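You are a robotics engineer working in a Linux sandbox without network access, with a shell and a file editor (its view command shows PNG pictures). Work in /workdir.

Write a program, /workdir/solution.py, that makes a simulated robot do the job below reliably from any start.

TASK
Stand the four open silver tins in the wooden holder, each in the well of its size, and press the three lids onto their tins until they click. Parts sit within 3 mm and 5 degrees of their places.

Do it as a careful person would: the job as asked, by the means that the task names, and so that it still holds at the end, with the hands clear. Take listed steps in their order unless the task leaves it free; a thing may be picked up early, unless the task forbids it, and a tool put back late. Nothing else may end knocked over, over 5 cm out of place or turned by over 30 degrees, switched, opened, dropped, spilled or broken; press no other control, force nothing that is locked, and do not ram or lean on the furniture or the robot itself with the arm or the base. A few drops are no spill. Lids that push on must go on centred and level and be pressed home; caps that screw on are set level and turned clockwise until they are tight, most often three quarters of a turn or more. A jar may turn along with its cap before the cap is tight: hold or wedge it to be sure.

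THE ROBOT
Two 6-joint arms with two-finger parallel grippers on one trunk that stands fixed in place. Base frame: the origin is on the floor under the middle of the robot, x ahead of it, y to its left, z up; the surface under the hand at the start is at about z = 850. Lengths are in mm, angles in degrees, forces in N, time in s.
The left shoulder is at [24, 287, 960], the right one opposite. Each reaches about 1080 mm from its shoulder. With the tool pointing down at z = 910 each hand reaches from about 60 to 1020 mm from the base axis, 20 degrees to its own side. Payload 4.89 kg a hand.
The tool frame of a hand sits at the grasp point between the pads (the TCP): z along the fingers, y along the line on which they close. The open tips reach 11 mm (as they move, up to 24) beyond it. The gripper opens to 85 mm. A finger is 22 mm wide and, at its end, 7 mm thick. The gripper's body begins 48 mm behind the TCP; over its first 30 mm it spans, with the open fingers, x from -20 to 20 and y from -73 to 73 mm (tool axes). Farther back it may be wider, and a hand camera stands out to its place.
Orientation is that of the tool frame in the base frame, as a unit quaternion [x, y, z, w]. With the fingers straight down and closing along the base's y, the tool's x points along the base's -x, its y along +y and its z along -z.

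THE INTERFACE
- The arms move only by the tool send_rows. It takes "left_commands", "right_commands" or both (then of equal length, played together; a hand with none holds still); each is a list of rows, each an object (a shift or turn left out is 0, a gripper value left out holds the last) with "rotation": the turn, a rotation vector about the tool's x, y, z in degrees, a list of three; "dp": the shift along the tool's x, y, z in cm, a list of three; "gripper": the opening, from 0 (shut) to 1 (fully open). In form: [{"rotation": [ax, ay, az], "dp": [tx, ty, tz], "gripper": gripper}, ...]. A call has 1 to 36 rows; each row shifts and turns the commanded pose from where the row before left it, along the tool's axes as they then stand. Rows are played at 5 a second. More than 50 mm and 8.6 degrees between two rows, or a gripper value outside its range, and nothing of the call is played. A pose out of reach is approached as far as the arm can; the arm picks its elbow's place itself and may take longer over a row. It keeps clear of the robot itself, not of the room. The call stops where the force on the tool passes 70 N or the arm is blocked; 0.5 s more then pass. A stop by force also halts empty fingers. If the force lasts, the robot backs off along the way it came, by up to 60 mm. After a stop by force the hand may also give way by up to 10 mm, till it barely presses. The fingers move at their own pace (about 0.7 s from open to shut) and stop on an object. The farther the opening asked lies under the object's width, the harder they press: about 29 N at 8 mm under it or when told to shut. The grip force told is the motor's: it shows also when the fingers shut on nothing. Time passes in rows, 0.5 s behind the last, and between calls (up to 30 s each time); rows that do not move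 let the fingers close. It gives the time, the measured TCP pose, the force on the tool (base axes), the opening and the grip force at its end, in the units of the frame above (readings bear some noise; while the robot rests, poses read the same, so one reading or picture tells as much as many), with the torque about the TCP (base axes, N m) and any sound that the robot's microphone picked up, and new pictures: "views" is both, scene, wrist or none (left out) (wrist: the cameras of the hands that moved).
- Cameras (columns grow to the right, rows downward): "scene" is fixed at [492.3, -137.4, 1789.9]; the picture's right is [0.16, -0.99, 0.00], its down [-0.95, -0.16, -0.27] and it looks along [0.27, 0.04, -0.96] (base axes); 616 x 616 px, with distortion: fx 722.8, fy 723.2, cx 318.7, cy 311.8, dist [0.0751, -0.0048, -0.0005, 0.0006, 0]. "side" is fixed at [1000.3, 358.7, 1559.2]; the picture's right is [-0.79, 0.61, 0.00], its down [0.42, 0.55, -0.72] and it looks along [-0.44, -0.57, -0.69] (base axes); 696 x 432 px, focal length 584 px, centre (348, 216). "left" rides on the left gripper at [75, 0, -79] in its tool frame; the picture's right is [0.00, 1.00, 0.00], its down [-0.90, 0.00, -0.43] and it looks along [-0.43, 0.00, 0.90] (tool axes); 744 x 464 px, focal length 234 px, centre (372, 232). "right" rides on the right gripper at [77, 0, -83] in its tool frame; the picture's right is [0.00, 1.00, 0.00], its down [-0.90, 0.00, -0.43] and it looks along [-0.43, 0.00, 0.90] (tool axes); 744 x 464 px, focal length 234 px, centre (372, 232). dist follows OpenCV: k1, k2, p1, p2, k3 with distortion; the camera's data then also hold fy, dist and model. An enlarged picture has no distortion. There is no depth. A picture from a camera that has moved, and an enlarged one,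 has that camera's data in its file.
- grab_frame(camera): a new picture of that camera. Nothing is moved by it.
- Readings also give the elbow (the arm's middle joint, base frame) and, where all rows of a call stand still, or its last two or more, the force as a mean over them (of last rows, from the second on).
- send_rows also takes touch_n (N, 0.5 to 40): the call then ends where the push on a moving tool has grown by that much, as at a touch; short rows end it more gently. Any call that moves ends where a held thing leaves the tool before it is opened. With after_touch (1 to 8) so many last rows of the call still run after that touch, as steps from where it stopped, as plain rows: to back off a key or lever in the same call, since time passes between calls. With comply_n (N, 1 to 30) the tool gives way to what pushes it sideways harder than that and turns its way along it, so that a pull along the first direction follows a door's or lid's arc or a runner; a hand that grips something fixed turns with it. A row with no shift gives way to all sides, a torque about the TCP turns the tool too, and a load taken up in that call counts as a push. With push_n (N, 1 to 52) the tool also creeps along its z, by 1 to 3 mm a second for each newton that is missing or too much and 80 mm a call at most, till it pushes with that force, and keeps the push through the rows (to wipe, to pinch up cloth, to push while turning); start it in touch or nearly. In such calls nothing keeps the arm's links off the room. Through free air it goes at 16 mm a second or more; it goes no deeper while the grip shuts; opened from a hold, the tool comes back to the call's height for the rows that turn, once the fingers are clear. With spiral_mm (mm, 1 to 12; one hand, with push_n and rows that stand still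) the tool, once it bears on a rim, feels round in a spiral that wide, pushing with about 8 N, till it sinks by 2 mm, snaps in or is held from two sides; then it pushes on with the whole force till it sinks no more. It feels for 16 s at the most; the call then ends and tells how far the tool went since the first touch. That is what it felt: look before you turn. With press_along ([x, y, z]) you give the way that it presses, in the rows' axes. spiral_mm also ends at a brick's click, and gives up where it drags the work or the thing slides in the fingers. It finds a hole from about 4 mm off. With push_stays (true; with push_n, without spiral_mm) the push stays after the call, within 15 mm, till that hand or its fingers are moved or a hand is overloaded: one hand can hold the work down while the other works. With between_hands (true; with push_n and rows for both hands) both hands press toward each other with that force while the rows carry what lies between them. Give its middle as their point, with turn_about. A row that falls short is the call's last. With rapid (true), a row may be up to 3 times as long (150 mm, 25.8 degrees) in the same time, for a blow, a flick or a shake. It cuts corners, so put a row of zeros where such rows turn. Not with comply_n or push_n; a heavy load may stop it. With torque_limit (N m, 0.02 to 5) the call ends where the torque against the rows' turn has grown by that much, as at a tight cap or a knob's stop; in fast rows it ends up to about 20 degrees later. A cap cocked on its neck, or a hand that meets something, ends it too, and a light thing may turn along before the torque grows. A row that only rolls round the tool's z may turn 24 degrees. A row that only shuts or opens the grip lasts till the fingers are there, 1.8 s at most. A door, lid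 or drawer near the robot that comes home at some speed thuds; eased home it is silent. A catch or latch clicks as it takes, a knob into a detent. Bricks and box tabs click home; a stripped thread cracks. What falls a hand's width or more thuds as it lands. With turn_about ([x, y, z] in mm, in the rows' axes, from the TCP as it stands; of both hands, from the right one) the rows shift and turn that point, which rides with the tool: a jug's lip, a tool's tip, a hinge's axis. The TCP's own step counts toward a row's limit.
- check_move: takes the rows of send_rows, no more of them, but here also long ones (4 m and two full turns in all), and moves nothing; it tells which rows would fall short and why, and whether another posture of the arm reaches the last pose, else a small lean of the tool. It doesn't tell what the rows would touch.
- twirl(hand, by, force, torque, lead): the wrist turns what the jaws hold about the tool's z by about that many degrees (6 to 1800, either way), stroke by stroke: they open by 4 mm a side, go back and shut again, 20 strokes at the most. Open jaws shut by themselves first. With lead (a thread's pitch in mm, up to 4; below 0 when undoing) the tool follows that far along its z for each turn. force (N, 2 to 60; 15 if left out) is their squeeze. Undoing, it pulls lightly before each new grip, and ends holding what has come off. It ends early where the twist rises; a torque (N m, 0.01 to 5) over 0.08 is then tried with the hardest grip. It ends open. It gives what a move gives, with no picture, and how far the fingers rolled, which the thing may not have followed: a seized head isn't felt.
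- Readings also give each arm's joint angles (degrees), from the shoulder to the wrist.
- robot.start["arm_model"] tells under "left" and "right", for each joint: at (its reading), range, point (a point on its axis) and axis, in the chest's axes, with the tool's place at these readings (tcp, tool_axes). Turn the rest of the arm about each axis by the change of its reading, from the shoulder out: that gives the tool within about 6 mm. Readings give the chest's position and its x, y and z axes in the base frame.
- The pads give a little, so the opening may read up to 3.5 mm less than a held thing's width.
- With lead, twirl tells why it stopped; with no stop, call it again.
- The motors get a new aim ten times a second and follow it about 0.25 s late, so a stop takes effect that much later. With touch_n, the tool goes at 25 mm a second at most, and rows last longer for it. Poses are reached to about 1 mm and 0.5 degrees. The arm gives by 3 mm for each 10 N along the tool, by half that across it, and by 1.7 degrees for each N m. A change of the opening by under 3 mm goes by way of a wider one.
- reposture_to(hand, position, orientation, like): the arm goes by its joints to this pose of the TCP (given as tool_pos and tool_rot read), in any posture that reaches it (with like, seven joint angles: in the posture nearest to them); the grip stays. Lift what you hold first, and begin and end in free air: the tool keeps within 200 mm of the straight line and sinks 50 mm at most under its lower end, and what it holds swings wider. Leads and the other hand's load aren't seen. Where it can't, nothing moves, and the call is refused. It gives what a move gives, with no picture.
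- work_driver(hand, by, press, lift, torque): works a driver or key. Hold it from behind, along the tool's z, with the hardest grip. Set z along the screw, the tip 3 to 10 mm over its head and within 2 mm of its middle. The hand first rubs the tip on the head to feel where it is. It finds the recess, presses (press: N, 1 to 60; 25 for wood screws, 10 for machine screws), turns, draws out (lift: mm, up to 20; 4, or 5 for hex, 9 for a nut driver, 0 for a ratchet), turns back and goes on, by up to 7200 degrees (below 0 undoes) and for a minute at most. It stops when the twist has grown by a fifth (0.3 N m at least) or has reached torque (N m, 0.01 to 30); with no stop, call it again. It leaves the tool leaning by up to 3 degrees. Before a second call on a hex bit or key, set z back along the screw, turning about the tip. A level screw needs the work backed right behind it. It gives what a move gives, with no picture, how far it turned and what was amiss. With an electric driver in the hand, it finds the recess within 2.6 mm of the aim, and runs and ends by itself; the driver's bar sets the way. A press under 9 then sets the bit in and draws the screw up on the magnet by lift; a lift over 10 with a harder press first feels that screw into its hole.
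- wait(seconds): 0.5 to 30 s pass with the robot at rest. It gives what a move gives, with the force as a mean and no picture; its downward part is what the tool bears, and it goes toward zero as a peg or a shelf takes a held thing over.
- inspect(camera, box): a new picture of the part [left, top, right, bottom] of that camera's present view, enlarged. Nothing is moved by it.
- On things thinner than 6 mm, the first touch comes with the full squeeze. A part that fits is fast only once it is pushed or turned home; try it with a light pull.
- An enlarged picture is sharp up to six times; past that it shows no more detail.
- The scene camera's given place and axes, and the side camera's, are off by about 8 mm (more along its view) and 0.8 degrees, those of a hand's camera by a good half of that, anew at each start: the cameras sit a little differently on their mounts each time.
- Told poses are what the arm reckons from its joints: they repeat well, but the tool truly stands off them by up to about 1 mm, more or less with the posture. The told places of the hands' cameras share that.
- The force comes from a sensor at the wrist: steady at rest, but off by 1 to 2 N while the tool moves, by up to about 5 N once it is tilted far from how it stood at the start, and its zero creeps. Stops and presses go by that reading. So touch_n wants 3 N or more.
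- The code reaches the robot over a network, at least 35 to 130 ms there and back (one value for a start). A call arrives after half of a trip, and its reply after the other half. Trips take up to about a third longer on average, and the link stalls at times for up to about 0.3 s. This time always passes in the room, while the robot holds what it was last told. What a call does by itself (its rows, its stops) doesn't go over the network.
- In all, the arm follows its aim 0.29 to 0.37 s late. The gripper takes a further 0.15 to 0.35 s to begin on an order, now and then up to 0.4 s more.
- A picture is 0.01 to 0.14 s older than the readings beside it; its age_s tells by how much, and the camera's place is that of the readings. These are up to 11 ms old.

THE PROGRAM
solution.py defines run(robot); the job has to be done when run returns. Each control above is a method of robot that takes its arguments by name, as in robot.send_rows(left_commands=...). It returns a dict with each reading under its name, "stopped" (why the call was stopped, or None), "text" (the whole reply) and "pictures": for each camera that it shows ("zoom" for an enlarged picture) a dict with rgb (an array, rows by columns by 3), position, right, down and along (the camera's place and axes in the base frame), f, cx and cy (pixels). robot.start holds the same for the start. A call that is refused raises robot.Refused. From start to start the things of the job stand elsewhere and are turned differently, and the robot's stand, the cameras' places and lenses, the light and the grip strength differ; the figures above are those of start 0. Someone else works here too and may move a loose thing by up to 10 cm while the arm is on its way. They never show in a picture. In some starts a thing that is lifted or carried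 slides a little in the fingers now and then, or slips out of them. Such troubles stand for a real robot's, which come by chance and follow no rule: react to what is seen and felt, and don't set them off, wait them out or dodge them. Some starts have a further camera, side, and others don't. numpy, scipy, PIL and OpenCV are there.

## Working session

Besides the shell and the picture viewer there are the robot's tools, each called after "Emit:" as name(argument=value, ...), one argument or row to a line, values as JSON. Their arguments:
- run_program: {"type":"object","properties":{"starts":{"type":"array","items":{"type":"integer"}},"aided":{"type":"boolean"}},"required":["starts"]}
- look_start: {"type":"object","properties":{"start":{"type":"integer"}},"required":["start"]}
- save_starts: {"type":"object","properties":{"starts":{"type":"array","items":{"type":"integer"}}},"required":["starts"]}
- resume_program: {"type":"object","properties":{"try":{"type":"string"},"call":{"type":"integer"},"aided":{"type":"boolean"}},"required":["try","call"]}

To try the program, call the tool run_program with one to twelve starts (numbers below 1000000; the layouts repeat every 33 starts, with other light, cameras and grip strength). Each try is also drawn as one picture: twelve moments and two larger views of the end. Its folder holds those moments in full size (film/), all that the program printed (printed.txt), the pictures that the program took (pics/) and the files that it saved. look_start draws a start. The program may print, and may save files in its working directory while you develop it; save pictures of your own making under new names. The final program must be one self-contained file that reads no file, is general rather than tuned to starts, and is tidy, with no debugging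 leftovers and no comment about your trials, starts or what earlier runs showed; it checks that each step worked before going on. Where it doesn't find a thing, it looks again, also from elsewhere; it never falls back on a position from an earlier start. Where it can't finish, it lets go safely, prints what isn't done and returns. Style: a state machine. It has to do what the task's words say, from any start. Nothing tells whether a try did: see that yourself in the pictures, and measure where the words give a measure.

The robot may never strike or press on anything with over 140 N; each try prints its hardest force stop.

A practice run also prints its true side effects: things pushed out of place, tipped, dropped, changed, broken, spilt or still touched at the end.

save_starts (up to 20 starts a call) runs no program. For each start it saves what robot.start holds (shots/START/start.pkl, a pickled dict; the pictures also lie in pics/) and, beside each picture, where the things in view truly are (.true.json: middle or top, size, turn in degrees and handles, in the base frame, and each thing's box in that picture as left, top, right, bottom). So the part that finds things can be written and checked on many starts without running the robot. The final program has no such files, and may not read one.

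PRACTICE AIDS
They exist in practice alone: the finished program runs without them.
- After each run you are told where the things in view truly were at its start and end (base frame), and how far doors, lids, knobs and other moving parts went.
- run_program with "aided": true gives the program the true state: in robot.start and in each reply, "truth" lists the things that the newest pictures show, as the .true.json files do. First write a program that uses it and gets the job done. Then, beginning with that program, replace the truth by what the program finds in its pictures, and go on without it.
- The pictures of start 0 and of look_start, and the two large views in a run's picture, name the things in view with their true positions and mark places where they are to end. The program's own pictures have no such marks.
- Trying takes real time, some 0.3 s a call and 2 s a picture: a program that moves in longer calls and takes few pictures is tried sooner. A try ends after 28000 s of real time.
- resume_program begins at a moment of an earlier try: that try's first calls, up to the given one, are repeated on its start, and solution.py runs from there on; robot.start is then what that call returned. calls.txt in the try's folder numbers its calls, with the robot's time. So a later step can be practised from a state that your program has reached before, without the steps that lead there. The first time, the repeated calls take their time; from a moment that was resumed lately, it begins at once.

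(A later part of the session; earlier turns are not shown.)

```bash
cd /workdir && cat src/e_job.py
```

```text
# ---------------------------------------------------------------------------------------------
# The job
# ---------------------------------------------------------------------------------------------

SURVEY_PLACES = [(790, -190), (790, 130), (560, 0)]
SEARCH_PLACES = SURVEY_PLACES + [(640, -330), (640, 330), (900, -280), (900, 0), (900, 280)]
MOST_TRIES = 10             # for each part
MOST_SETBACKS = 40          # in all
STUCK = 4.5                 # a part that stays this far above its place hasn't found the opening


class State(Enum):
    CALIBRATE = auto()
    SURVEY = auto()
    CHOOSE = auto()
    LOCATE = auto()
    STUDY = auto()
    SEARCH = auto()
    PICK = auto()
    TURN_OVER = auto()
    SET_DOWN = auto()
    SEAT = auto()
    CAP = auto()
    PRESS = auto()
    VERIFY = auto()
    INSPECT = auto()
    RECOVER = auto()
    FINISH = auto()
    DONE = auto()


class Job:
    """The state machine: each state is the method of its name, and returns the next state."""

    def __init__(self, robot):
        self.robot = robot
        self.arms = [Arm(robot, "right"), Arm(robot, "left")]
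        self.arm = self.arms[0]             # the one at work; the other is parked
        self.scene = Scene()
        self.tries = Counter()
        self.kind = self.part = self.plan = None
        self.last_seen = dict.fromkeys(KINDS, FREE_TABLE)
        self.visited, self.unsearched = [], []      # places, in this try to find the part
        self.rim_pattern = None             # of the held part, as it looked when it was taken

    def run(self):
        state, setbacks = State.CALIBRATE, 0
        while state is not State.DONE:
            try:
                state = getattr(self, state.name.lower())()
            except (Setback, ValueError, self.robot.Refused) as setback:
                print(f"{state.name.lower()} ({self.kind or 'setting up'}): {setback}")
                setbacks += 1
                state = {MOST_SETBACKS: State.FINISH, MOST_SETBACKS + 1: State.DONE}.get(setbacks, State.RECOVER)
        undone = ", ".join(str(kind) for kind in KINDS if kind not in self.scene.done)
        print(f"Not in place: {undone}." if undone else "All four tins stand in their wells, and the lids are on.")

    # States ----------------------------------------------------------------------------------

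    def calibrate(self):
        for arm in self.arms:
            for y in (250, 130, 370, 190):
                arm.move(Pose(np.array([440.0, arm.side * y, TABLE_Z + 120])), opening=FULL_OPENING)
                with suppress(Setback):
                    arm.calibrate()
                    break
            arm.move(self.parking(arm))
        if any(arm.table_tint is None for arm in self.arms):
            print("A hand camera can't be calibrated.")
            return State.FINISH
        return State.SURVEY

    def survey(self):
        """Look over the table, and on till the holder has been seen."""
        earlier = self.scene.holder
        for count, place in enumerate(SEARCH_PLACES):
            if count < len(SURVEY_PLACES) or self.scene.holder is earlier:
                self.scan(np.array([*place, BOARD_Z]), 240)
        if self.scene.holder is earlier:
            print("The holder can't be found.")
            return State.FINISH
        return State.CHOOSE

    def choose(self):
        """All tins come before the lids; a part that gave trouble waits till the others had their turn."""
        waiting = [kind for kind in KINDS if kind not in self.scene.done and self.tries[kind] < MOST_TRIES
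                   and (not kind.is_lid or TINS[kind.size] in self.scene.done)]
        if not waiting:
            return State.INSPECT
        self.kind = min(waiting, key=lambda kind: (kind.is_lid, self.tries[kind] // 3))
        self.plan, self.visited, self.unsearched = None, [], [self.last_seen[self.kind][:2], *SEARCH_PLACES]
        self.tries[self.kind] += 1
        return State.LOCATE

    def locate(self):
        """Take a fresh, near look at the next place where the part may be."""
        unvisited = (lead for lead in self.leads() if all(flat_distance(lead, old) > 20 for old in self.visited))
        place = next(unvisited, None)
        if place is None:
            return State.SEARCH
        self.visited.append(place)
        self.scan(place, 140)
        self.part = self.scene.parts().get(self.kind)
        if self.part and flat_distance(self.part.centre, place) < 40:
            return State.VERIFY if self.is_home(self.part) else State.PICK
        near = [lead for lead in self.leads() if flat_distance(lead, place) < 25][:1]
        self.visited += near
        return State.STUDY if near or self.is_hard_to_find else State.LOCATE

    def study(self):
        """Look from several sides at the place just visited, where a part seems to lean or lie tipped."""
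        place, views = self.visited[-1], []
        for pose in filter(None, (vantage(self.arm, place, 85 * UP, swing) for swing in (-65, 0, 65))):
            self.travel(pose, opening=FULL_OPENING)
            views.append(self.arm.look(place, 75))
        others = self.scene.others(self.kind)
        missing = [kind for kind in KINDS if kind not in {self.kind, *(other.kind for other in others)}]
        self.part = study_part(views, [self.kind, *missing], place, others) if len(views) > 1 else None
        if self.part:
            self.scene.note(self.part)
        return State.PICK if self.part and self.part.kind == self.kind else State.LOCATE

    def search(self):
        if not self.unsearched:
            self.tries[self.kind] += MOST_TRIES // 2
            raise Setback("it can't be found")
        self.scan(np.array([*self.unsearched.pop(0), BOARD_Z]), 220)
        return State.LOCATE

    def pick(self):
        part, kind = self.part, self.kind
        self.last_seen[kind] = part.centre
        self.plan = plan = plan_move(self.arms, part, self.goal.centre, self.scene.obstacles(without=part))
        if not plan:
            raise Setback("no hand can get at it")
        arm, grasp = self.use(plan.arm), plan.grasp
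        self.travel(grasp.raised(HOVER), opening=plan.opening)
        if part.is_level:
            seen = self.find_again(part, arm.look(part.centre + UP * part.half_height, kind.radius + 35))
            if seen.opens_upward != part.opens_upward:
                self.part = seen
                self.tries[kind] += 1
                return State.PICK if self.tries[kind] < MOST_TRIES else State.CHOOSE
            grasp, part = grasp.shifted(seen.centre - part.centre), seen
        arm.take(part, grasp)
        self.scene.forget(part)
        if plan.route is not Route.TO_GOAL:
            return State.SET_DOWN if plan.route is Route.TO_TABLE else State.TURN_OVER
        self.rim_pattern = arm.rim_patterns([np.zeros(3)], [0.0])[0, 0]
        return State.CAP if kind.is_lid else State.SEAT

    def turn_over(self):
        """Swing the held part upright in the air, where the other hand takes it from above."""
        giver, taker = sorted(self.arms, key=lambda arm: arm is not self.arm)
        meeting = FREE_TABLE + [0, 150 * taker.side, 350]       # nearer to the giver, its wrist can't bend so far
        aside = Pose(meeting + [60, 300 * giver.side, -20], 38.0 * taker.side)
        grasp = Pose(meeting, -52.0 * taker.side).bringing(UP * (tip_depth(giver.width) - 3), meeting)
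        self.travel(aside)
        try:
            giver.move(replace(aside, lean=self.plan.grasp.lean + 180).bringing(giver.held.centre, meeting), step=30)
            taker.lift(HOVER - taker.above(grasp), step=45)
            taker.move(grasp.raised(HOVER), opening=giver.width + 16)
            part = pinpoint(giver.load, taker.look(meeting, self.kind.radius + 35)) or giver.load
            taker.take(part, grasp.shifted(part.centre - meeting))
            giver.grip(giver.width + 12)
            self.arm, self.plan.release = taker, replace(grasp, yaw=0.0)
        finally:
            if not taker.held:
                taker.grip(taker.width + 12)
            taker.lift(HOVER)
            giver.move(aside, step=30)
            idle = taker if self.arm is giver else giver
            idle.move(self.parking(idle))
        return State.SET_DOWN

    def set_down(self):
        """Put the held part on the free table, turned as planned, to take it anew from there."""
        arm, release = self.arm, self.plan.release
        load = arm.held.moved(release.rotation, release.position)
        release = release.bringing(arm.held.centre, self.scene.obstacles().free_spot() + UP * load.half_height)
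        self.travel(release.raised(HOVER))
        arm.move(release.raised(10), step=15)
        if not arm.feel(release.raised(-14), step=1.5):
            raise Setback("the table isn't felt")
        self.let_go()
        return State.SURVEY if self.plan.route is Route.TO_GOAL else State.CHOOSE

    def seat(self):
        arm, kind = self.arm, self.kind
        self.travel(self.plan.release.raised(HOVER))
        self.check_grip()
        view = arm.look(self.scene.holder.centre, 190)
        view.hide(arm.load.outline(2.0))
        holder = fit_holder([view], self.scene.holder, (6.0, 2.5))
        if not holder:
            raise Setback("the holder isn't where it was")
        self.scene.holder = holder
        if self.insert(self.goal.centre, 8) > STUCK:
            raise Setback("it doesn't go into its well")
        self.let_go()
        return State.VERIFY

    def cap(self):
        arm, tin = self.arm, self.scene.holder.home(TINS[self.kind.size])
        self.travel(self.plan.release.raised(HOVER))
        self.check_grip()
        view = arm.look(self.goal.centre, tin.kind.radius + 35)
        view.hide(arm.load.outline(1.0))
        shift = self.find_again(tin, view).centre - tin.centre
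        if self.insert(self.goal.centre + shift, 14) > STUCK and not arm.clicked:
            raise Setback("it doesn't go onto its tin")
        self.let_go()
        return State.VERIFY

    def press(self):
        """Press the middle of a lid that is on its tin with the shut fingertips."""
        arm, over_lid = self.arm, self.part.top + UP * HOVER
        hover = vantage(arm, over_lid, [PAD_HALF, 0, tip_depth(0)])     # leaning, they press with their near edge
        if hover and not hover.lean:
            hover = hover.bringing(UP * tip_depth(0), over_lid)
        self.travel(hover, opening=0)
        pose = hover.raised(-HOVER)
        arm.move(pose.raised(8), step=15)
        arm.feel(pose.raised(-24), step=1, force=30)
        proud = arm.above(pose)
        arm.lift(HOVER)
        if abs(proud) > (3.0 if arm.clicked else 1.5):
            raise Setback("it isn't pressed home")
        self.scene.done.add(self.kind)
        return State.CHOOSE

    def verify(self):
        """See that the part stands level at its goal."""
        goal = self.goal
        self.travel(vantage(self.arm, goal.top, 70 * UP), opening=FULL_OPENING)
        self.part = self.find_again(goal, self.arm.look(goal.top, self.kind.radius + 35))
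        self.scene.note(self.part)
        if not self.is_home(self.part):
            raise Setback("it isn't at its place")
        if self.kind.is_lid:
            return State.PRESS
        self.scene.done.add(self.kind)
        return State.CHOOSE

    def inspect(self):
        """A last look at the holder; whatever is no longer in its place is taken up again."""
        self.scan(self.scene.holder.centre, 130)
        parts = self.scene.parts()
        uppermost = [kind for kind in self.scene.done if kind.is_lid or LIDS.get(kind.size) not in self.scene.done]
        astray = {kind for kind in uppermost if kind not in parts or not self.is_home(parts[kind])}
        self.scene.done -= astray
        return State.CHOOSE if astray else State.FINISH

    def recover(self):
        """Get clear after a setback; put down what is held, or else look where the part has got to."""
        arm = self.arm
        if not self.scene.holder:
            return State.CALIBRATE
        if arm.held:
            arm.lift(20, step=10)
            self.plan.release = replace(self.plan.release, yaw=0.0)
            return State.SET_DOWN
        self.rise(opening=max(arm.width + 8, 20))
        below = np.array([*arm.pose.place(UP * 20)[:2], BOARD_Z])
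        if self.plan:
            self.last_seen[self.kind] = below
        self.scan(below, 200)
        return State.CHOOSE

    def finish(self):
        if self.arm.held:
            self.arm.feel(self.arm.pose.raised(TABLE_Z - self.arm.load.centre[2]), step=3)
            self.let_go()
        self.rise()
        self.arm.move(self.parking(self.arm))
        return State.DONE

    # Helpers ---------------------------------------------------------------------------------

    @property
    def goal(self):
        return self.scene.holder.home(self.kind)

    @property
    def is_hard_to_find(self):
        """Once a whole search has failed, every hint of the part is worth a close look."""
        return self.tries[self.kind] > MOST_TRIES // 2

    def leads(self):
        return self.scene.leads(self.kind, self.last_seen[self.kind], math.inf if self.is_hard_to_find else 170)

    def is_home(self, part):
        return part.tilt < 5 and np.linalg.norm(part.centre - self.scene.holder.home(part.kind).centre) < HOME_RANGE

    @staticmethod
    def parking(arm):
        return Pose(np.array([420.0, arm.side * 430.0, TABLE_Z + 250]))

    def nearest_arm(self, place):
        return min(self.arms, key=lambda arm: flat_distance(arm.base, place) - (60 if arm is self.arm else 0))

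    def use(self, arm):
        if arm is not self.arm:
            self.travel(self.parking(self.arm))
            self.arm = arm
        return arm

    def travel(self, target, opening=None):
        """Go to a pose, high enough over everything on the way."""
        if not target:
            raise Setback("the place is out of reach")
        arm, way, obstacles = self.arm, way_to(self.arm, target), self.scene.obstacles()
        width = max(arm.width, opening or 0)
        body = hand_points(width, tip_depth(min(arm.width, FULL_OPENING if opening is None else opening)))
        body = np.vstack([body, arm.held.outline()]) if arm.held else body
        level = max(pose.position[2] + obstacles.shortfall(pose.place(body)) for pose in poses_along(way))
        step = 30 if arm.held else 45
        if level > arm.position[2] + 1:
            arm.lift(level - arm.position[2], step=20)
        for corner in way[1:]:
            if corner is not target or level > target.position[2] + 3:
                arm.move(corner.raised(max(0.0, level - corner.position[2])), step, opening)
        arm.move(target, step, opening)

    def rise(self, opening=None):
        if self.arm.position[2] < TRAVEL_Z + 15:
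            if opening:
                self.arm.grip(opening)
            self.arm.lift(HOVER)

    def let_go(self):
        part = self.arm.load
        self.last_seen[part.kind] = part.centre
        self.scene.note(part)
        self.arm.grip(self.arm.width + 9)
        self.arm.lift(HOVER)

    def scan(self, place, distance):
        """Look at a place from two sides, and bring the scene up to date there."""
        arm, views = self.use(self.nearest_arm(place)), []
        for sideways in (-42, 42):
            self.travel(vantage(arm, place, [0, sideways, distance]), opening=FULL_OPENING)
            views.append(arm.look(place, 0.9 * (distance + 100)))
        self.scene.update(views)
        self.last_seen.update({kind: part.centre for kind, part in self.scene.parts().items()})

    @staticmethod
    def find_again(part, view):
        seen = pinpoint(part, view)
        if not seen:
            raise Setback(f"the {part.kind} isn't where it was expected")
        return seen

    def check_grip(self):
        """See whether the part has slid in the fingers since it was taken, and follow it if so."""
        steps, tilts = np.arange(-8, 8.5, 0.5), np.array([0.0, -6.0, 6.0, -12.0, 12.0])
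        shifts = lattice(steps, [0], steps)
        likeness = self.arm.rim_patterns(shifts, tilts) @ self.rim_pattern
        doubts = np.linalg.norm(shifts @ self.arm.rotation.T * [0.035, 0.035, 0.012], axis=1)     # it mostly sinks
        likeness -= doubts + 0.012 * np.abs(tilts)[:, None]
        tilt, shift = np.unravel_index(likeness.argmax(), likeness.shape)
        if tilts[tilt] or likeness.max() < 0.25:
            raise Setback("it has turned in the fingers")
        self.arm.held.centre += shifts[shift]

    def insert(self, centre, force):
        """Lower the held part till its middle is at this centre; returns by how much it stays above."""
        arm = self.arm
        home, arm.clicked = self.plan.release.bringing(arm.held.centre, centre), False
        arm.move(home.raised(16), step=15)
        arm.move(home.raised(12), step=2)
        arm.feel(home.raised(-4), step=1)
        if arm.above(home) > STUCK:         # a firmer push lets it slide in over the rounded edge
            arm.feel(arm.pose.raised(-12), step=1, force=9)
        if arm.above(home) > STUCK:
            arm.work_in()
        needs_push = arm.above(home) > 0.5 or (self.kind.is_lid and not arm.clicked)
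        if needs_push and arm.above(home) < STUCK:
            arm.feel(arm.pose.raised(-10), step=1, force=force)
        return arm.above(home)


def run(robot):
    Job(robot).run()
```

```bash
cd /workdir && cat src/d_plan.py; cat exp/f2.py exp/f3.py exp/abs.py exp/hide.py exp/ed.py
```

```text
# ---------------------------------------------------------------------------------------------
# What is known of the table, and planning on it
# ---------------------------------------------------------------------------------------------

UNKNOWN_MISFIT = 12.0       # a sighting that fits worse than this isn't taken for a part
TRAVEL_Z = BOWL_Z + 8.0     # nothing travels lower than this
HOVER = 45.0
FREE_TABLE = np.array([560.0, 0.0, TABLE_Z])
YAWS = np.arange(-110.0, 111.0, 10.0)


@dataclass
class Sighting:
    """Something silver, and the parts that it could be. It has none if it isn't a level disc."""
    place: np.ndarray
    options: list = field(default_factory=list)
    views: list = field(default_factory=list)
    fits: dict = field(default_factory=dict)

    def fitted(self, fit, kind, others):
        """The part of a kind that explains it best, by one of the ways to fit a part that isn't level."""
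        if (fit, kind) not in self.fits:
            self.fits[fit, kind] = fit(self.views, kind, self.place, others)
        return self.fits[fit, kind]

    def as_kind(self, kind):
        return min((part for part in self.options if part.kind == kind), key=lambda part: part.misfit, default=None)


class Obstacles:
    """A height map, widened by several margins."""
    WEIGHTS = {2: 30.0, 4: 6.0, 8: 2.0, 14: 0.5}

    def __init__(self, heights):
        self.heights = heights.astype(np.float32)
        self.widened = {margin: cv2.dilate(self.heights, disc_kernel(int(2 * margin / WORK_AREA.step) + 1))
                        for margin in self.WEIGHTS}

    def crowding(self, points):
        """A cost for coming near to things; infinite for running deep into one."""
        cells = WORK_AREA.cells(points)
        if (self.heights[cells] - points[:, 2]).max() > 11:
            return math.inf
        return sum(weight * math.sqrt(np.clip(self.widened[margin][cells] + 1 - points[:, 2], 0, 4).sum() / 8)
                   for margin, weight in self.WEIGHTS.items())

    def shortfall(self, points):
        """How much higher the points have to be to travel safely."""
        return float((np.maximum(self.widened[14][WORK_AREA.cells(points)] + 10, TRAVEL_Z) - points[:, 2]).max())

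    def free_spot(self):
        room = cv2.distanceTransform((self.heights <= TABLE_Z).astype(np.uint8), cv2.DIST_L2, 5) * WORK_AREA.step
        points = WORK_AREA.points(TABLE_Z)
        worth = np.minimum(room, 100) - 0.3 * np.linalg.norm(points - FREE_TABLE, axis=-1)
        worth[points[..., 0] < FREE_TABLE[0] - 50] = -np.inf
        return points[np.unravel_index(worth.argmax(), worth.shape)]


class Scene:
    def __init__(self):
        self.holder, self.bowls, self.sightings = None, [], []
        self.ground = np.full(WORK_AREA.shape, np.nan)
        self.done = set()           # the kinds that are in place

    @property
    def placed(self):
        return [self.holder.home(kind) for kind in self.done]

    def update(self, views):
        """Replace what was known of the area that a pair of views shows."""
        def in_sight(place):
            return all(view.sees(place + circle(UP, 8) * 32).all() for view in views)

        self.holder = find_holder(views) or self.holder
        discs, others = silver_things(*views)
        fresh = [Sighting(disc.centre, list(level_parts(views, disc, self.holder)), views) for disc in discs]
        fresh += [Sighting(place, [], views) for place in others]
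        kept = [old for old in self.sightings if not in_sight(old.place)]
        self.sightings = kept + [new for new in fresh if all(flat_distance(new.place, old.place) > 15 for old in kept)]
        bowls = find_bowls(views)
        self.bowls = bowls + [old for old in self.bowls if all(flat_distance(old, new) > 110 for new in bowls)]
        heights = ground_heights(views, [self.body(sighting) for sighting in self.sightings])
        self.ground = np.where(np.isnan(heights), self.ground, heights)

    @staticmethod
    def body(sighting):
        guess = Part(TINS["small"], sighting.place)
        return min(sighting.options, key=lambda part: part.misfit, default=guess)

    def note(self, part):
        self.forget(part)
        self.sightings.append(Sighting(part.centre, [replace(part, misfit=0.0)]))

    def forget(self, part):
        self.sightings = [old for old in self.sightings if not part.covers(old.place)]

    def parts(self):
        """The likeliest way to share out the sightings among the tins and lids."""
        table = [[sighting.as_kind(kind) for sighting in self.sightings] for kind in KINDS]
        costs = np.array([[min(part.misfit if part else math.inf, UNKNOWN_MISFIT) for part in row] for row in table])
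        return {KINDS[k]: table[k][s] for k, s in zip(*linear_sum_assignment(costs)) if costs[k, s] < UNKNOWN_MISFIT}

    def others(self, kind):
        """The parts that are known besides one."""
        return self.placed + [part for part in self.parts().values() if part.kind not in {kind, *self.done}]

    def leads(self, kind, last_seen, radius):
        """The places where a part may be: where it was recognised; then where it may lie tipped or,
        within a radius of the place where it was last seen, show its face in any other way."""
        parts, others, fits = self.parts(), self.others(kind), []
        if kind in parts:
            yield parts[kind].centre
        for sighting in self.sightings:
            taken_for = {part.kind for part in parts.values() if flat_distance(sighting.place, part.centre) < 12}
            if sighting.views and not taken_for:
                fits.append(sighting.fitted(fit_tipped, kind, others))
            if sighting.views and taken_for <= self.done and flat_distance(sighting.place, last_seen) < radius:
                fits.append(sighting.fitted(fit_leaning, kind, others))
        for part in sorted(fits, key=lambda part: part.misfit):
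            if part.misfit < 1.2 * ASKEW_MISFIT:
                yield part.centre

    def obstacles(self, without=None):
        """Everything that is known to stand about, but for one part. What hasn't been seen is tall."""
        gap, nearest = distance_transform_edt(np.isnan(self.ground), return_indices=True)
        heights = np.where(gap * WORK_AREA.step < 45, self.ground[tuple(nearest)], BOWL_Z)
        bodies = [bowl + circle(UP, 24) * (BOWL_RADIUS + 3) for bowl in self.bowls]
        bodies += [self.holder.corners(), *(part.outline() for part in self.placed)] if self.holder else []
        known = self.placed + ([without] if without else [])
        bodies += [self.body(sighting).outline() for sighting in self.sightings
                   if not any(part.covers(sighting.place) for part in known)]
        for body in bodies:
            heights = np.where(WORK_AREA.mask(body), np.maximum(heights, body[:, 2].max()), heights)
        return Obstacles(np.nan_to_num(heights, nan=BOWL_Z))


class Route(Enum):
    TO_GOAL = auto()
    TO_TABLE = auto()       # turned on the way, or brought where it is easier to take
    TO_OTHER_HAND = auto()  # turned over in the air


@dataclass
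class Plan:
    """How to take a part, where to bring it, and how to let go of it."""
    arm: Arm
    grasp: Pose
    release: Pose
    opening: float
    route: Route
    cost: float


def choose_hold(kind, tilt, stands):
    """Where the part's middle is to lie in the tool frame, and how long the pads' contact with it is then.

    The tilt is that of its axis against the fingers. Each stand is a lean of the hand with the height of the
    part's middle above the ground there, which the pads' corners have to clear."""
    middles = lattice(np.arange(-8, 8.5), [0], np.arange(-10, 12, 0.5))
    for lean, height in stands:
        up = Pose(UP, 0, lean).rotation.T @ UP
        middles = middles[height - middles @ up - PAD_HALF * abs(up[0]) >= 2.0]
    if not len(middles):
        return None, 0.0
    axis = np.array([math.sin(math.radians(tilt)), 0, -math.cos(math.radians(tilt))])
    line = middles[:, None] + np.linspace(-0.5, 0.5, 31)[:, None] * kind.height * axis
    contact = np.clip(np.minimum(PAD_HALF - np.abs(line[..., 0]), -line[..., 2]) / 4, 0, 1).mean(1) * kind.height
    best = (np.minimum(contact, 14) - 0.1 * np.abs(middles[:, 0]) + 0.05 * middles[:, 2]).argmax()
    return middles[best] + UP * tip_depth(2 * kind.radius), float(contact[best])


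def best_pose(arm, hold, centre, yaws, lean, hand, obstacles):
    """The yaw with the most room at which the arm can have its hold at this centre, with its cost."""
    choices = [(math.inf, None)]
    for yaw in yaws:
        pose = Pose(centre, yaw, lean).bringing(hold, centre)
        if arm.reaches(pose) and arm.reaches(pose.raised(HOVER)):
            choices.append((obstacles.crowding(pose.place(hand)) + 0.015 * abs(yaw - arm.azimuth(centre)), pose))
    return min(choices, key=lambda choice: choice[0])


def ways_to_move(part, is_on_free_table):
    """The ways to move a part: the route, its tilt in the hand's plane before and after, the hand's leans
    and yaws when taking it, and a cost."""
    if part.is_level:
        tilt, slight = (0.0 if part.axis[2] > 0 else 180.0), np.arange(0, 25, 2)
        route, leans = (Route.TO_OTHER_HAND, [-50]) if tilt else (Route.TO_GOAL, slight)
        yield route, tilt, tilt, leans, YAWS, 0.0
        if not is_on_free_table:
            yield Route.TO_TABLE, tilt, tilt, slight, YAWS, 35.0
        return
    for yaw in wrap(bearing(part.axis) + np.arange(0, 360, 15)):
        tilt = math.degrees(math.atan2(-part.axis @ heading(yaw), part.axis[2]))
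        askew = abs(part.axis @ heading(yaw + 90))
        for end, cost in (max(0.0, abs(tilt) - 90), 0.0), (90.0, 40.0), (180.0, 30.0):
            swing = tilt - math.copysign(end, tilt)
            leans = np.arange(max(-50, swing - 50), min(42, swing + 42) + 1, 6)
            if abs(yaw) <= 125 and askew < 0.24 and not 15 < end < 90:
                yield Route.TO_TABLE, tilt, tilt - swing, leans, [yaw], cost + 60 * askew


def plan_move(arms, part, goal, obstacles):
    """The best plan that brings a part to its goal or, failing that, into a better state for that."""
    kind, spot, plans = part.kind, obstacles.free_spot(), []
    opening = 2 * kind.radius + (10 if part.is_level else 16)
    hand = hand_points(opening, tip_depth(2 * kind.radius))
    in_well = abs(part.centre[2] - part.half_height - WELL_FLOOR_Z) < 1
    above_ground = part.centre[2] - HOLDER_Z if in_well else part.half_height
    for route, tilt, end_tilt, leans, yaws, cost in ways_to_move(part, flat_distance(part.centre, spot) < 70):
        resting, swing = Part(kind, spot, turn([0, 1, 0], end_tilt) @ UP).half_height, tilt - end_tilt
        end, above_end = (goal, goal[2] - HOLDER_Z) if route is Route.TO_GOAL else (spot + UP * resting, resting)
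        for lean in leans:
            hold, contact = choose_hold(kind, tilt - lean, [(lean, above_ground), (lean - swing, above_end)])
            leaning = (lean ** 2 + (lean - swing) ** 2) / (60 if part.is_level and lean > 0 else 600)
            for arm in arms if contact > 2.0 else []:
                grasp_cost, grasp = best_pose(arm, hold, part.centre, yaws, lean, hand, obstacles)
                release_cost, release = best_pose(arm, hold, end, YAWS, lean - swing, hand, obstacles)
                total = cost + grasp_cost + release_cost + leaning + max(0, 5 - contact)
                if total < math.inf:
                    plans.append(Plan(arm, grasp, release, opening, route, total))
    return min(plans, key=lambda plan: plan.cost, default=None)


def poses_along(corners):
    return [a.toward(b, share) for a, b in zip(corners, corners[1:]) for share in np.linspace(0.01, 0.99, 40)]


def way_to(arm, target):
    """The corners of a way to a pose, bent toward the shoulder as far as the arm's reach requires."""
    start, middle = arm.pose, arm.pose.toward(target, 0.5)
    inward = -heading(arm.azimuth(middle.position))
    ways = [[start, target]] + [[start, middle.shifted(inward * bend), target] for bend in (100, 200, 300)]
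    enough = max(ARM_SPAN, arm.stretch(start), arm.stretch(target)) + 2
    return min(ways, key=lambda way: max(enough, *map(arm.stretch, poses_along(way))))


def vantage(arm, target, point, swing=0.0):
    """The most upright pose that has a point of the tool frame at the target; None if the arm reaches none."""
    yaw = float(np.clip(arm.azimuth(target), -35, 35)) + swing
    poses = (Pose(target, yaw, lean).bringing(np.array(point), target) for lean in range(0, 40, 2))
    return next(filter(arm.reaches, poses), None)
from replay import *
import pickle
def lv(l):
    v=View(dict(rgb=cv2.imdecode(l['jpg'],1),f=l['f'],cx=l['cx'],cy=l['cy']),l['origin'],l['axes'],l['tint'])
    for blk in finger_blocks(l['width'],tip_depth(l['width'])+.5): v.hide(l['position']+(blk*[1.1,1,1])@l['rotation'].T)
    return v
if __name__=='__main__':
    ims=[]
    for r,ii,pl in (('031_start135',(102,103,104),[660.5,333.4,867.8]),('031_start142',(53,54,55),[812.9,-390.4,871.7])):
        L=pickle.load(open(f'/workdir/runs/{r}/log.pkl','rb')); vs=[lv(L[i]) for i in ii]
        for f in (fit_leaning,fit_tipped):
            p=f(vs,TINS['small'],np.array(pl),[]); print(r,f.__name__,p.centre,round(p.tilt),round(p.misfit,2))
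        ims.append(cv2.imdecode(L[ii[1]]['jpg'],1)[82:382,192:552,::-1])
        if '135' in r:
            for i in (164,176):
                l=L[i]; v=lv(l); held=Part(LIDS['large'],*l['held']).moved(l['rotation'],l['position']); v.hide(held.outline(1.))
                c=np.array([*l['target'][:2],887.5]); o=circle(UP,72)
                for span in (5,2): _,seen,good=v.edges(v.tint,c+26.6*o,o,span,.012); print(' cap',i,span,seen.sum(),good.sum())
            im=cv2.imdecode(l['jpg'],1)[...,::-1].copy(); im[np.isnan(v.tint)]//=2; cap=cv2.resize(im[32:432,132:612],(360,300))
    cv2.imwrite('pics/a.png',np.hstack(ims+[cap]))
from f2 import *
import re
K={str(k):k for k in KINDS}; out=[]; caps={}
def black(vs,p,pl):
    grid=Grid(pl[:2]-90,pl[:2]+90,1.); num=np.zeros(3); den=0
    for v in vs:
        m=grid.mask(v.onto(p.outline(),pl[2])); s=np.nan_to_num(np.clip(silver_share(v,grid,pl[2]),0,1))[m]
        l=(v.sample(v.light,grid.points(pl[2]))-np.nanmedian(v.light))[m]
        num+=[s[l<t].sum() for t in(-.9,-1.1,-1.3)]; den+=s.sum()
    pts=[v.sample(v.light,grid.points(pl[2])[grid.mask(v.onto(p.outline(),pl[2]))]) for v in vs]
    return (num/den).round(2).tolist(), round(float(np.nanmedian(np.concatenate(pts))-np.mean([np.nanmedian(v.light) for v in vs])),2), round(float(np.exp(np.nanmedian(np.concatenate(pts))))), round(float(np.exp(np.nanmedian(vs[0].light))))
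for d in sorted(glob.glob('/workdir/runs/*/dev.txt')):
    if not re.search(r'/0(16|17|2[2-5]|3[01])_',d): continue
    L=pickle.load(open(d[:-7]+'log.pkl','rb')); looks=[]; name=d.split('/')[-2].replace('start','')
    for l in L:
        if l['state']=='cap' and l['extent']!=K[l['kind']].radius+25 and name[:3] in('017','025','031'):
            v=lv(l); v.hide(Part(K[l['kind']],*l['held']).moved(l['rotation'],l['position']).outline(1.))
            tin=TINS[K[l['kind']].size]; c=np.array([*l['target'][:2],WELL_FLOOR_Z+tin.height])
            caps.setdefault(l['kind'],[]).append((round(float(v.sees(c+circle(UP,72)*tin.radius).mean()),2),round(math.degrees(math.acos(-l['rotation'][2,2].clip(-1,1))))))
    for line in open(d):
        if line.startswith('=='): looks=[]
        if line.startswith('   look'): looks.append(int(line.split()[1]))
        m=re.match(r"   study \[(.*?)\] \('(.*)', array\(\[(.*)\]\), (-?\d+), (-?\d+), (.*)\)",line)
        if m and looks:
            t,b=int(m[4]),int(m[5]); p=Part(K[m[2]],np.array(eval(m[3])),heading(b)*math.sin(math.radians(t))+UP*math.cos(math.radians(t)))
            out.append((*black([lv(L[i]) for i in looks],p,np.array(m[1].split(),float)),name,t))
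out.sort(key=lambda o:-o[0][1]); print(len(out)); [print(o) for o in out[:11]]; print([o for o in out if o[4]=='031_135'])
for k,v in caps.items(): print(k,sorted(set(v))[::3])
import replay,re,pickle
from replay import *
import inspect as I
src=open('/workdir/src/b_things.py').read()
a=src.index('def fit_tipped'); b=src.index('def holder_outline')
exec(src[a:b].replace("    return max(part, replace","    global LAST; LAST=(scores.max(),explicable)\n    return max(part, replace"))
def lv(l):
    v=View(dict(rgb=cv2.imdecode(l['jpg'],1),f=l['f'],cx=l['cx'],cy=l['cy']),l['origin'],l['axes'],l['tint'])
    for blk in finger_blocks(l['width'],tip_depth(l['width'])+.5): v.hide(l['position']+(blk*[1.1,1,1])@l['rotation'].T)
    return v
K={str(k):k for k in KINDS}; out=[]
for d in sorted(glob.glob('/workdir/runs/*/dev.txt')):
    if not re.search(r'/0(16|17|2[2-5]|30)_',d): continue
    L=None; looks=[]
    for line in open(d):
        if line.startswith('=='): looks=[]
        if line.startswith('   look'): looks.append(int(line.split()[1]))
        m=re.match(r"   study \[(.*?)\] \('(.*)', array\(\[(.*)\]\), (-?\d+), (-?\d+), (.*)\)",line)
        if m and looks and (65<int(m[4])<115 or '-386.9' in line):
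            L=L or pickle.load(open(d[:-7]+'log.pkl','rb')); k=K[m[2]]; vs=[lv(L[i]) for i in looks]; pl=np.array(m[1].split(),float)
            p=fit_tipped(vs,k,pl,[]); area=len(vs)*2*k.radius*k.height
            out.append((round(float(LAST[1]/area),2),round(float(LAST[0]/area),2),round(float(p.misfit),2),d.split('/')[-2].replace('start',''),m[2]))
            if '-386.9' in line: print('bowl: tipped',p.misfit,round(p.tilt),'leaning',fit_leaning(vs,k,pl,[]).misfit)
out.sort(); print(len(out),'explicable/area, score/area, misfit'); [print(o) for o in out[:6]]


# ---- practice only: the small tin is invisible where it stands at the start, to make the program search and give up
_st=silver_things; _AT=[]
def silver_things(first,second):
    discs,others=_st(first,second)
    if not _AT:
        tins=[p for p in [d.centre for d in discs]+others if 865<p[2]<895 and 780<p[0]<950]
        _AT.append(min(tins,key=lambda p:min(flat_distance(p,q) for q in ((820,-15),(801,-57),(906,-134)))))
        print('   hidden',_AT[0])
    return [d for d in discs if flat_distance(d.centre,_AT[0])>40],[p for p in others if flat_distance(p,_AT[0])>45]
def sub(name,old,new,count=1):
    p='/workdir/src/'+name; s=open(p).read()
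    assert s.count(old)>=1,(name,old)
    assert count!=1 or s.count(old)==1,('many',name,old)
    open(p,'w').write(s.replace(old,new))
def between(name,start,end,new):
    p='/workdir/src/'+name; s=open(p).read()
    i=s.index(start); j=s.index(end,i+1) if end else len(s)
    open(p,'w').write(s[:i]+new+s[j:])
```

```bash
cd /workdir && cat src/a_vision.py
```

```text
"""Stand four open tins in their wells in the wooden holder and press the three lids on.

Everything is found with the hand cameras, which are first calibrated on the robot's own fingers.
Lengths are in mm, angles in degrees and forces in N; poses are in the base frame.
"""
import math
from collections import Counter
from contextlib import suppress
from copy import deepcopy
from dataclasses import dataclass, field, replace
from enum import Enum, auto
from functools import cached_property
from itertools import product

import cv2
import numpy as np
from scipy.ndimage import distance_transform_edt, gaussian_filter1d, map_coordinates
from scipy.optimize import least_squares, linear_sum_assignment
from scipy.spatial.transform import Rotation

# ---------------------------------------------------------------------------------------------
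# The things of the job
# ---------------------------------------------------------------------------------------------

TABLE_Z = 850.0
BOARD_Z = TABLE_Z + 12.0
HOLDER_Z = TABLE_Z + 22.0
WELL_FLOOR_Z = HOLDER_Z - 8.5
HOLDER_HALF = 72.0
WELL_PLAY = 0.9             # a well's radius less its tin's
HOME_RANGE = 7.0            # a part that is seen level this near to its well's middle can only be in or on it
LID_RISE = 1.0              # a lid that is home stands this far above its tin's rim
BOWL_RADIUS, BOWL_Z = 52.0, BOARD_Z + 56.0
MAGNET_Z = TABLE_Z + 46.0
UP = np.array([0.0, 0.0, 1.0])


@dataclass(frozen=True)
class Kind:
    size: str
    is_lid: bool
    radius: float           # where the fingers hold it
    height: float
    face_radius: float      # of the silver disc that it shows from above

    def __str__(self):
        return f"{self.size} {'lid' if self.is_lid else 'tin'}"


TINS = {"tiny": Kind("tiny", False, 13.4, 21.0, 13.1), "small": Kind("small", False, 16.7, 21.0, 16.4),
        "medium": Kind("medium", False, 20.2, 19.0, 20.0), "large": Kind("large", False, 26.7, 24.0, 26.6)}
LIDS = {"large": Kind("large", True, 28.4, 10.0, 27.4), "small": Kind("small", True, 18.3, 10.0, 17.2),
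        "tiny": Kind("tiny", True, 15.0, 10.0, 13.9)}
KINDS = [*TINS.values(), *LIDS.values()]    # in this order, few open tins in the holder can swallow a dropped part
WELLS = {"large": (36.0, -36.0), "medium": (36.0, 36.0), "small": (-36.0, -36.0), "tiny": (-36.0, 36.0)}


@dataclass
class Part:
    """A tin or lid: its middle, and the axis that points up when it stands the right way."""
    kind: Kind
    centre: np.ndarray
    axis: np.ndarray = field(default_factory=UP.copy)
    misfit: float = 0.0

    @property
    def tilt(self):
        return angle_between(self.axis, UP)

    @property
    def top(self):
        return self.centre + self.axis * self.kind.height / 2

    @property
    def foot(self):
        return self.centre - self.axis * self.kind.height / 2

    @property
    def is_level(self):
        return not 3 < self.tilt < 177

    @property
    def opens_upward(self):
        return (self.axis[2] > 0) != self.kind.is_lid

    @property
    def face_radius(self):
        """Of the disc that it shows from above when it is level."""
        return self.kind.face_radius + (0.6 if self.kind.is_lid and self.opens_upward else 0.0)

    @property
    def half_height(self):
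        """How far it extends above and below its middle."""
        cos = abs(self.axis[2])
        return self.kind.height / 2 * cos + self.kind.radius * math.sqrt(max(0.0, 1 - cos * cos))

    def outline(self, margin=0.0):
        ring = circle(self.axis, 24) * (self.kind.radius + margin)
        return np.vstack([self.top + self.axis * margin + ring, self.foot - self.axis * margin + ring])

    def covers(self, place):
        return flat_distance(self.centre, place) < self.kind.radius + 6

    def depth(self, points):
        """How deep points lie in or under it."""
        across = np.linalg.norm((points - self.centre)[..., :2], axis=-1)
        return np.minimum(self.kind.radius - across, self.centre[2] + self.half_height - points[..., 2])

    def moved(self, rotation, shift):
        return replace(self, centre=rotation @ self.centre + shift, axis=rotation @ self.axis)


@dataclass
class Holder:
    centre: np.ndarray      # of its top face
    yaw: float

    def place(self, xy):
        xy = np.asarray(xy, float)
        return self.centre + np.concatenate([xy, np.zeros(xy.shape[:-1] + (1,))], -1) @ turn(UP, self.yaw).T

    def well(self, size):
        return self.place(WELLS[size])

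    def home(self, kind):
        """A part as it is to end."""
        top = WELL_FLOOR_Z + TINS[kind.size].height + (LID_RISE if kind.is_lid else 0.0)
        return Part(kind, np.array([*self.well(kind.size)[:2], top - kind.height / 2]))

    def corners(self):
        return self.place(HOLDER_HALF * np.array([[1, 1], [-1, 1], [-1, -1], [1, -1]]))


# ---------------------------------------------------------------------------------------------
# Geometry
# ---------------------------------------------------------------------------------------------

def unit(v):
    return v / np.linalg.norm(v, axis=-1, keepdims=True)


def angle_between(a, b):
    return math.degrees(math.acos(np.clip(unit(a) @ unit(b), -1, 1)))


def turn(axis, degrees):
    return Rotation.from_rotvec(np.asarray(axis, float) * math.radians(degrees)).as_matrix()


def heading(degrees):
    return np.array([math.cos(math.radians(degrees)), math.sin(math.radians(degrees)), 0.0])


def bearing(v):
    return math.degrees(math.atan2(v[1], v[0]))


def wrap(degrees):
    return (degrees + 180.0) % 360.0 - 180.0


def flat_distance(a, b):
    return math.hypot(a[0] - b[0], a[1] - b[1])


def square_to(axis):
    """Two unit vectors square to an axis (or to each of several axes)."""
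    helper = np.where(np.abs(axis[..., 2:]) > 0.9, [0.0, 1.0, 0.0], UP)
    first = unit(np.cross(helper, axis))
    return first, np.cross(axis, first)


def circle(axis, count):
    first, second = square_to(axis[..., None, :])
    angles = np.linspace(0, 2 * np.pi, count, endpoint=False)[:, None]
    return np.cos(angles) * first + np.sin(angles) * second


def lattice(xs, ys, zs):
    return np.stack(np.meshgrid(xs, ys, zs, indexing="ij"), -1).reshape(-1, 3).astype(float)


def disc_kernel(diameter):
    return cv2.getStructuringElement(cv2.MORPH_ELLIPSE, (diameter, diameter))


# ---------------------------------------------------------------------------------------------
# Seeing
# ---------------------------------------------------------------------------------------------

SILVER = 0.33               # the tint of the tins; the table's is 0, the board's about 0.16, the holder's -0.27
ASKEW_MISFIT = 0.27         # what a leaning or tipped part explains worse than this is something else
OPENING_SHADE = 0.72        # seen from the side, a tin's inside is darker than the table by more than this


class View:
    """A picture with its camera's pose. Its layers are tint (blue over red, against the table's)
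    and light (brightness); both are logarithms, and NaN where the picture is hidden."""

    def __init__(self, picture, origin, axes, table_tint=0.0):
        rgb = cv2.GaussianBlur(picture["rgb"].astype(np.float32), (0, 0), 1.0) + 8.0
        self.tint = np.log(rgb[..., 2] / rgb[..., 0]) - np.float32(table_tint)
        self.light = np.log(rgb.mean(2))
        self.origin, self.axes = origin, axes
        self.focal, self.middle = picture["f"], np.array([picture["cx"], picture["cy"]]) - 0.5

    def pixels(self, points):
        local = (points - self.origin) @ self.axes
        return self.middle + self.focal * local[..., :2] / np.maximum(local[..., 2:], 1.0)

    def sample(self, layer, points):
        px = self.pixels(points)
        return map_coordinates(layer, [px[..., 1], px[..., 0]], order=1, cval=np.nan)

    def sees(self, points):
        return np.isfinite(self.sample(self.tint, np.atleast_2d(points)))

    def hide(self, points):
        """Blank what lies behind the convex body that these points span."""
        mask = np.zeros(self.tint.shape, np.uint8)
        px = np.clip(self.pixels(points), -5000, 5000).round().astype(np.int32)
        cv2.fillConvexPoly(mask, cv2.convexHull(px), 1)
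        self.tint[mask > 0] = self.light[mask > 0] = np.nan

    def onto(self, points, z):
        """Slide points along their lines of sight to a height."""
        rays = points - self.origin
        return self.origin + rays * (z - self.origin[2]) / rays[..., 2:]

    def edges(self, layer, points, outward, span, least):
        """Near each point, where the layer falls most steeply going outward; and whether that place
        could be seen and whether it has an edge of at least that slope per mm."""
        offsets = np.linspace(-span - 0.5, span + 0.5, 61)
        step = offsets[1] - offsets[0]
        profiles = self.sample(layer, points[:, None] + offsets[None, :, None] * outward[:, None])
        seen = np.isfinite(profiles).all(1)
        slopes = -gaussian_filter1d(np.nan_to_num(profiles), max(1.0, 0.25 / step), axis=1, order=1, mode="nearest")
        rows, best = np.arange(len(points)), slopes[:, 2:-2].argmax(1) + 2
        before, peak, after = slopes[rows, best - 1], slopes[rows, best], slopes[rows, best + 1]
        fine = np.clip(0.5 * (before - after) / np.minimum(before - 2 * peak + after, -1e-9), -1, 1)
        found = points + outward * (offsets[best] + step * fine)[:, None]
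        return found, seen, seen & (peak / step > least)


class Grid:
    """A rectangle of the table, seen from above."""

    def __init__(self, low, high, step):
        self.low, self.step = np.array(low, float), step
        self.xs, self.ys = (np.arange(a, b, step) for a, b in zip(low, high))
        self.shape = len(self.xs), len(self.ys)

    def points(self, z):
        return lattice(self.xs, self.ys, [z]).reshape(*self.shape, 3)

    def cells(self, points):
        index = np.round((points[..., :2] - self.low) / self.step).astype(int)
        return tuple(np.clip(index[..., k], 0, self.shape[k] - 1) for k in (0, 1))

    def mask(self, points):
        """The cells under the convex body that these points span."""
        mask = np.zeros(self.shape, np.uint8)
        corners = np.round((points[:, :2] - self.low) / self.step).astype(np.int32)[:, ::-1]
        cv2.fillConvexPoly(mask, cv2.convexHull(np.ascontiguousarray(corners)), 1)
        return mask > 0


WORK_AREA = Grid((380, -620), (1080, 560), 2.0)


def silver_share(view, grid, z):
    """From above: 0 on the ground around, 1 on bright metal, NaN where hidden."""
    tint = view.sample(view.tint, grid.points(z))
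    hidden = ~np.isfinite(tint)
    filled = cv2.GaussianBlur(np.where(hidden, 0.0, tint).astype(np.float32), (0, 0), 0.6)
    bridged = np.where(hidden, 1.0, cv2.medianBlur(filled, 5)).astype(np.float32)
    ground = np.clip(cv2.morphologyEx(bridged, cv2.MORPH_OPEN, disc_kernel(int(72 / grid.step) | 1)), 0, SILVER - 0.13)
    return np.where(hidden, np.nan, (filled - ground) / (SILVER - ground))


def round_spots(view):
    """The middles (at a tin's height) and radii of the circles around which the tint falls outward, however faintly."""
    points, radii = WORK_AREA.points(BOARD_Z + 8), np.arange(11.0, 33.0, 1.5)
    tint = view.sample(view.tint, points)
    slopes = np.nan_to_num(np.gradient(tint))
    slopes /= np.hypot(*slopes) + 0.012
    offsets = np.mgrid[-18:19, -18:19] * WORK_AREA.step
    distances, scores = np.maximum(np.hypot(*offsets), 1.0), []
    for radius in radii:
        ring = np.maximum(0.0, 1 - np.abs(distances - radius) / 2.5)
        scores.append(-sum(cv2.filter2D(slope, -1, ring * offset / distances / ring.sum())
                           for slope, offset in zip(slopes, offsets)))
    best, sizes, spots = np.max(scores, axis=0), radii[np.argmax(scores, axis=0)], []
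    best[~(cv2.blur(np.nan_to_num(tint), (7, 7)) > 0.2 * SILVER)] = 0
    while best.max() > 0.42:
        cell = np.unravel_index(best.argmax(), best.shape)
        spots.append((points[cell], sizes[cell]))
        best[np.linalg.norm(points - points[cell], axis=-1) < sizes[cell]] = 0
    return spots


def silver_spots(view):
    """The middles (at a tin's height) and radii of the silver patches that could be a tin or lid."""
    z = BOARD_Z + 8
    mask = (np.nan_to_num(silver_share(view, WORK_AREA, z)) > 0.55).astype(np.uint8)
    mask = cv2.morphologyEx(cv2.morphologyEx(mask, cv2.MORPH_CLOSE, disc_kernel(3)), cv2.MORPH_OPEN, disc_kernel(3))
    depth = cv2.distanceTransform(mask, cv2.DIST_L2, 5) * WORK_AREA.step
    points, spots = WORK_AREA.points(z), []
    while depth.max() > 5.0:
        cell = np.unravel_index(depth.argmax(), depth.shape)
        radius = float(depth[cell])
        near = np.linalg.norm(points - points[cell], axis=-1) < 1.3 * radius + 5
        if radius < 35:
            spots.append((points[near & (mask > 0)].mean(0), radius))
        depth[near] = 0
    return spots


@dataclass
class Disc:
    centre: np.ndarray
    radius: float
    share: float            # how much of the outline that is in sight lies on the circle
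    coverage: float         # and how much of the whole outline does
    axis: np.ndarray = field(default_factory=UP.copy)


def fit_disc(views, centre, radius, spans):
    """Fit a level circle to the outline of a silver face. A single view leaves its height as given."""
    state, outward = np.array([*centre, radius]), circle(UP, 72)
    free = np.array([1.0, 1.0, len(views) > 1, 1.0])

    def misses(change, traces):
        middle, size = (state + change * free)[:3], state[3] + change[3]
        return np.concatenate([np.linalg.norm(view.onto(points, middle[2]) - middle, axis=1) - size
                               for view, points in traces])

    for span in spans:
        traces, in_sight = [], 0
        for view in views:
            found, seen, good = view.edges(view.tint, state[:3] + state[3] * outward, outward, span, 0.012)
            if good.sum() < 24:
                return None
            traces.append((view, found[good]))
            in_sight += seen.sum()
        fit = least_squares(misses, np.zeros(4), args=(traces,), loss="cauchy", f_scale=0.15 + 0.08 * span)
        state = state + fit.x * free
        if not 8 < state[3] < 34 or np.linalg.norm(state[:3] - centre) > 30:
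            return None
    on_circle = np.sum(np.abs(fit.fun) < 0.25 + 0.0015 * np.linalg.norm(views[0].origin - state[:3]))
    return Disc(state[:3], state[3], on_circle / in_sight, on_circle / (len(views) * len(outward)))


def openness(views, disc, kind):
    """Above 1 for an open mouth, whose wall and floor make a step in the shading; below -1 for a smooth face.
    The step is sought inside the rounded edge, and as far in as the depth of this kind of part can put it."""
    insets, least_step = (np.linspace(2.5, 6, 8), 0.047) if kind.is_lid else (np.linspace(4, 12, 17), 0.064)
    points = disc.centre + circle(disc.axis, 48)[:, None] * (disc.radius - insets)[None, :, None]
    profiles = np.concatenate([view.sample(view.light, points) for view in views])
    smooth = np.vander(insets, 2)
    steps = np.ptp(profiles - profiles @ smooth @ np.linalg.pinv(smooth), axis=1)
    in_sight = np.isfinite(steps)
    if in_sight.mean() < 0.7:
        return 0.0
    return math.log(np.percentile(steps[in_sight], 70) / least_step + 1e-6) / 0.18


def is_silver(views, disc, contrast=0.04):
    """Whether a disc is bluer than the table and, by this contrast, than what lies around it, but not blue or black."""
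    ring = circle(disc.axis, 48)
    inner, outer = (np.nanmedian([view.sample(view.tint, disc.centre + ring * radius) for view in views])
                    for radius in (disc.radius - 3, disc.radius + 5))
    rings = disc.centre + ring[:, None] * (disc.radius - np.arange(1, 8, 2))[None, :, None]
    light = np.nanpercentile([view.sample(view.light, rings) - np.nanmedian(view.light) for view in views], 75)
    return max(0.3 * SILVER, outer + contrast) < inner < 2 * SILVER and light > -1.0


def meeting_point(first, a, second, b):
    """Where the lines of sight through a and b come closest, and the gap between them there."""
    u, v = unit(a - first.origin), unit(b - second.origin)
    s, t = np.linalg.lstsq(np.stack([u, -v], 1), second.origin - first.origin, rcond=None)[0]
    p, q = first.origin + s * u, second.origin + t * v
    return (p + q) / 2, float(np.linalg.norm(p - q))


def paired_spots(first, second, find_spots):
    """The places and radii of the spots that both views show."""
    partners = find_spots(second)
    for a, radius in find_spots(first):
        matches = [meeting_point(first, a, second, b) for b, _ in partners]
        matches = [(gap, point) for point, gap in matches if gap < 7 and TABLE_Z - 15 < point[2] < TABLE_Z + 65]
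        if matches:
            yield min(matches, key=lambda match: match[0])[1], radius


def silver_things(first, second):
    """The level discs that two views show, and the places of the other silver things."""
    discs, others = [], []
    for find_spots in (round_spots, silver_spots):
        for point, radius in paired_spots(first, second, find_spots):
            if any(flat_distance(point, disc.centre) < disc.radius + 6 for disc in discs):
                continue
            fits = [fit_disc([first, second], point, start, (5.0, 2.5, 1.5)) for start in (radius, radius + 4)]
            disc = max(filter(None, fits), key=lambda fit: fit.share, default=None)
            if disc and disc.share > 0.7 and is_silver([first, second], disc):
                discs = [other for other in discs if flat_distance(disc.centre, other.centre) > 5] + [disc]
            elif find_spots is silver_spots:
                others.append(point)
    return discs, others
```

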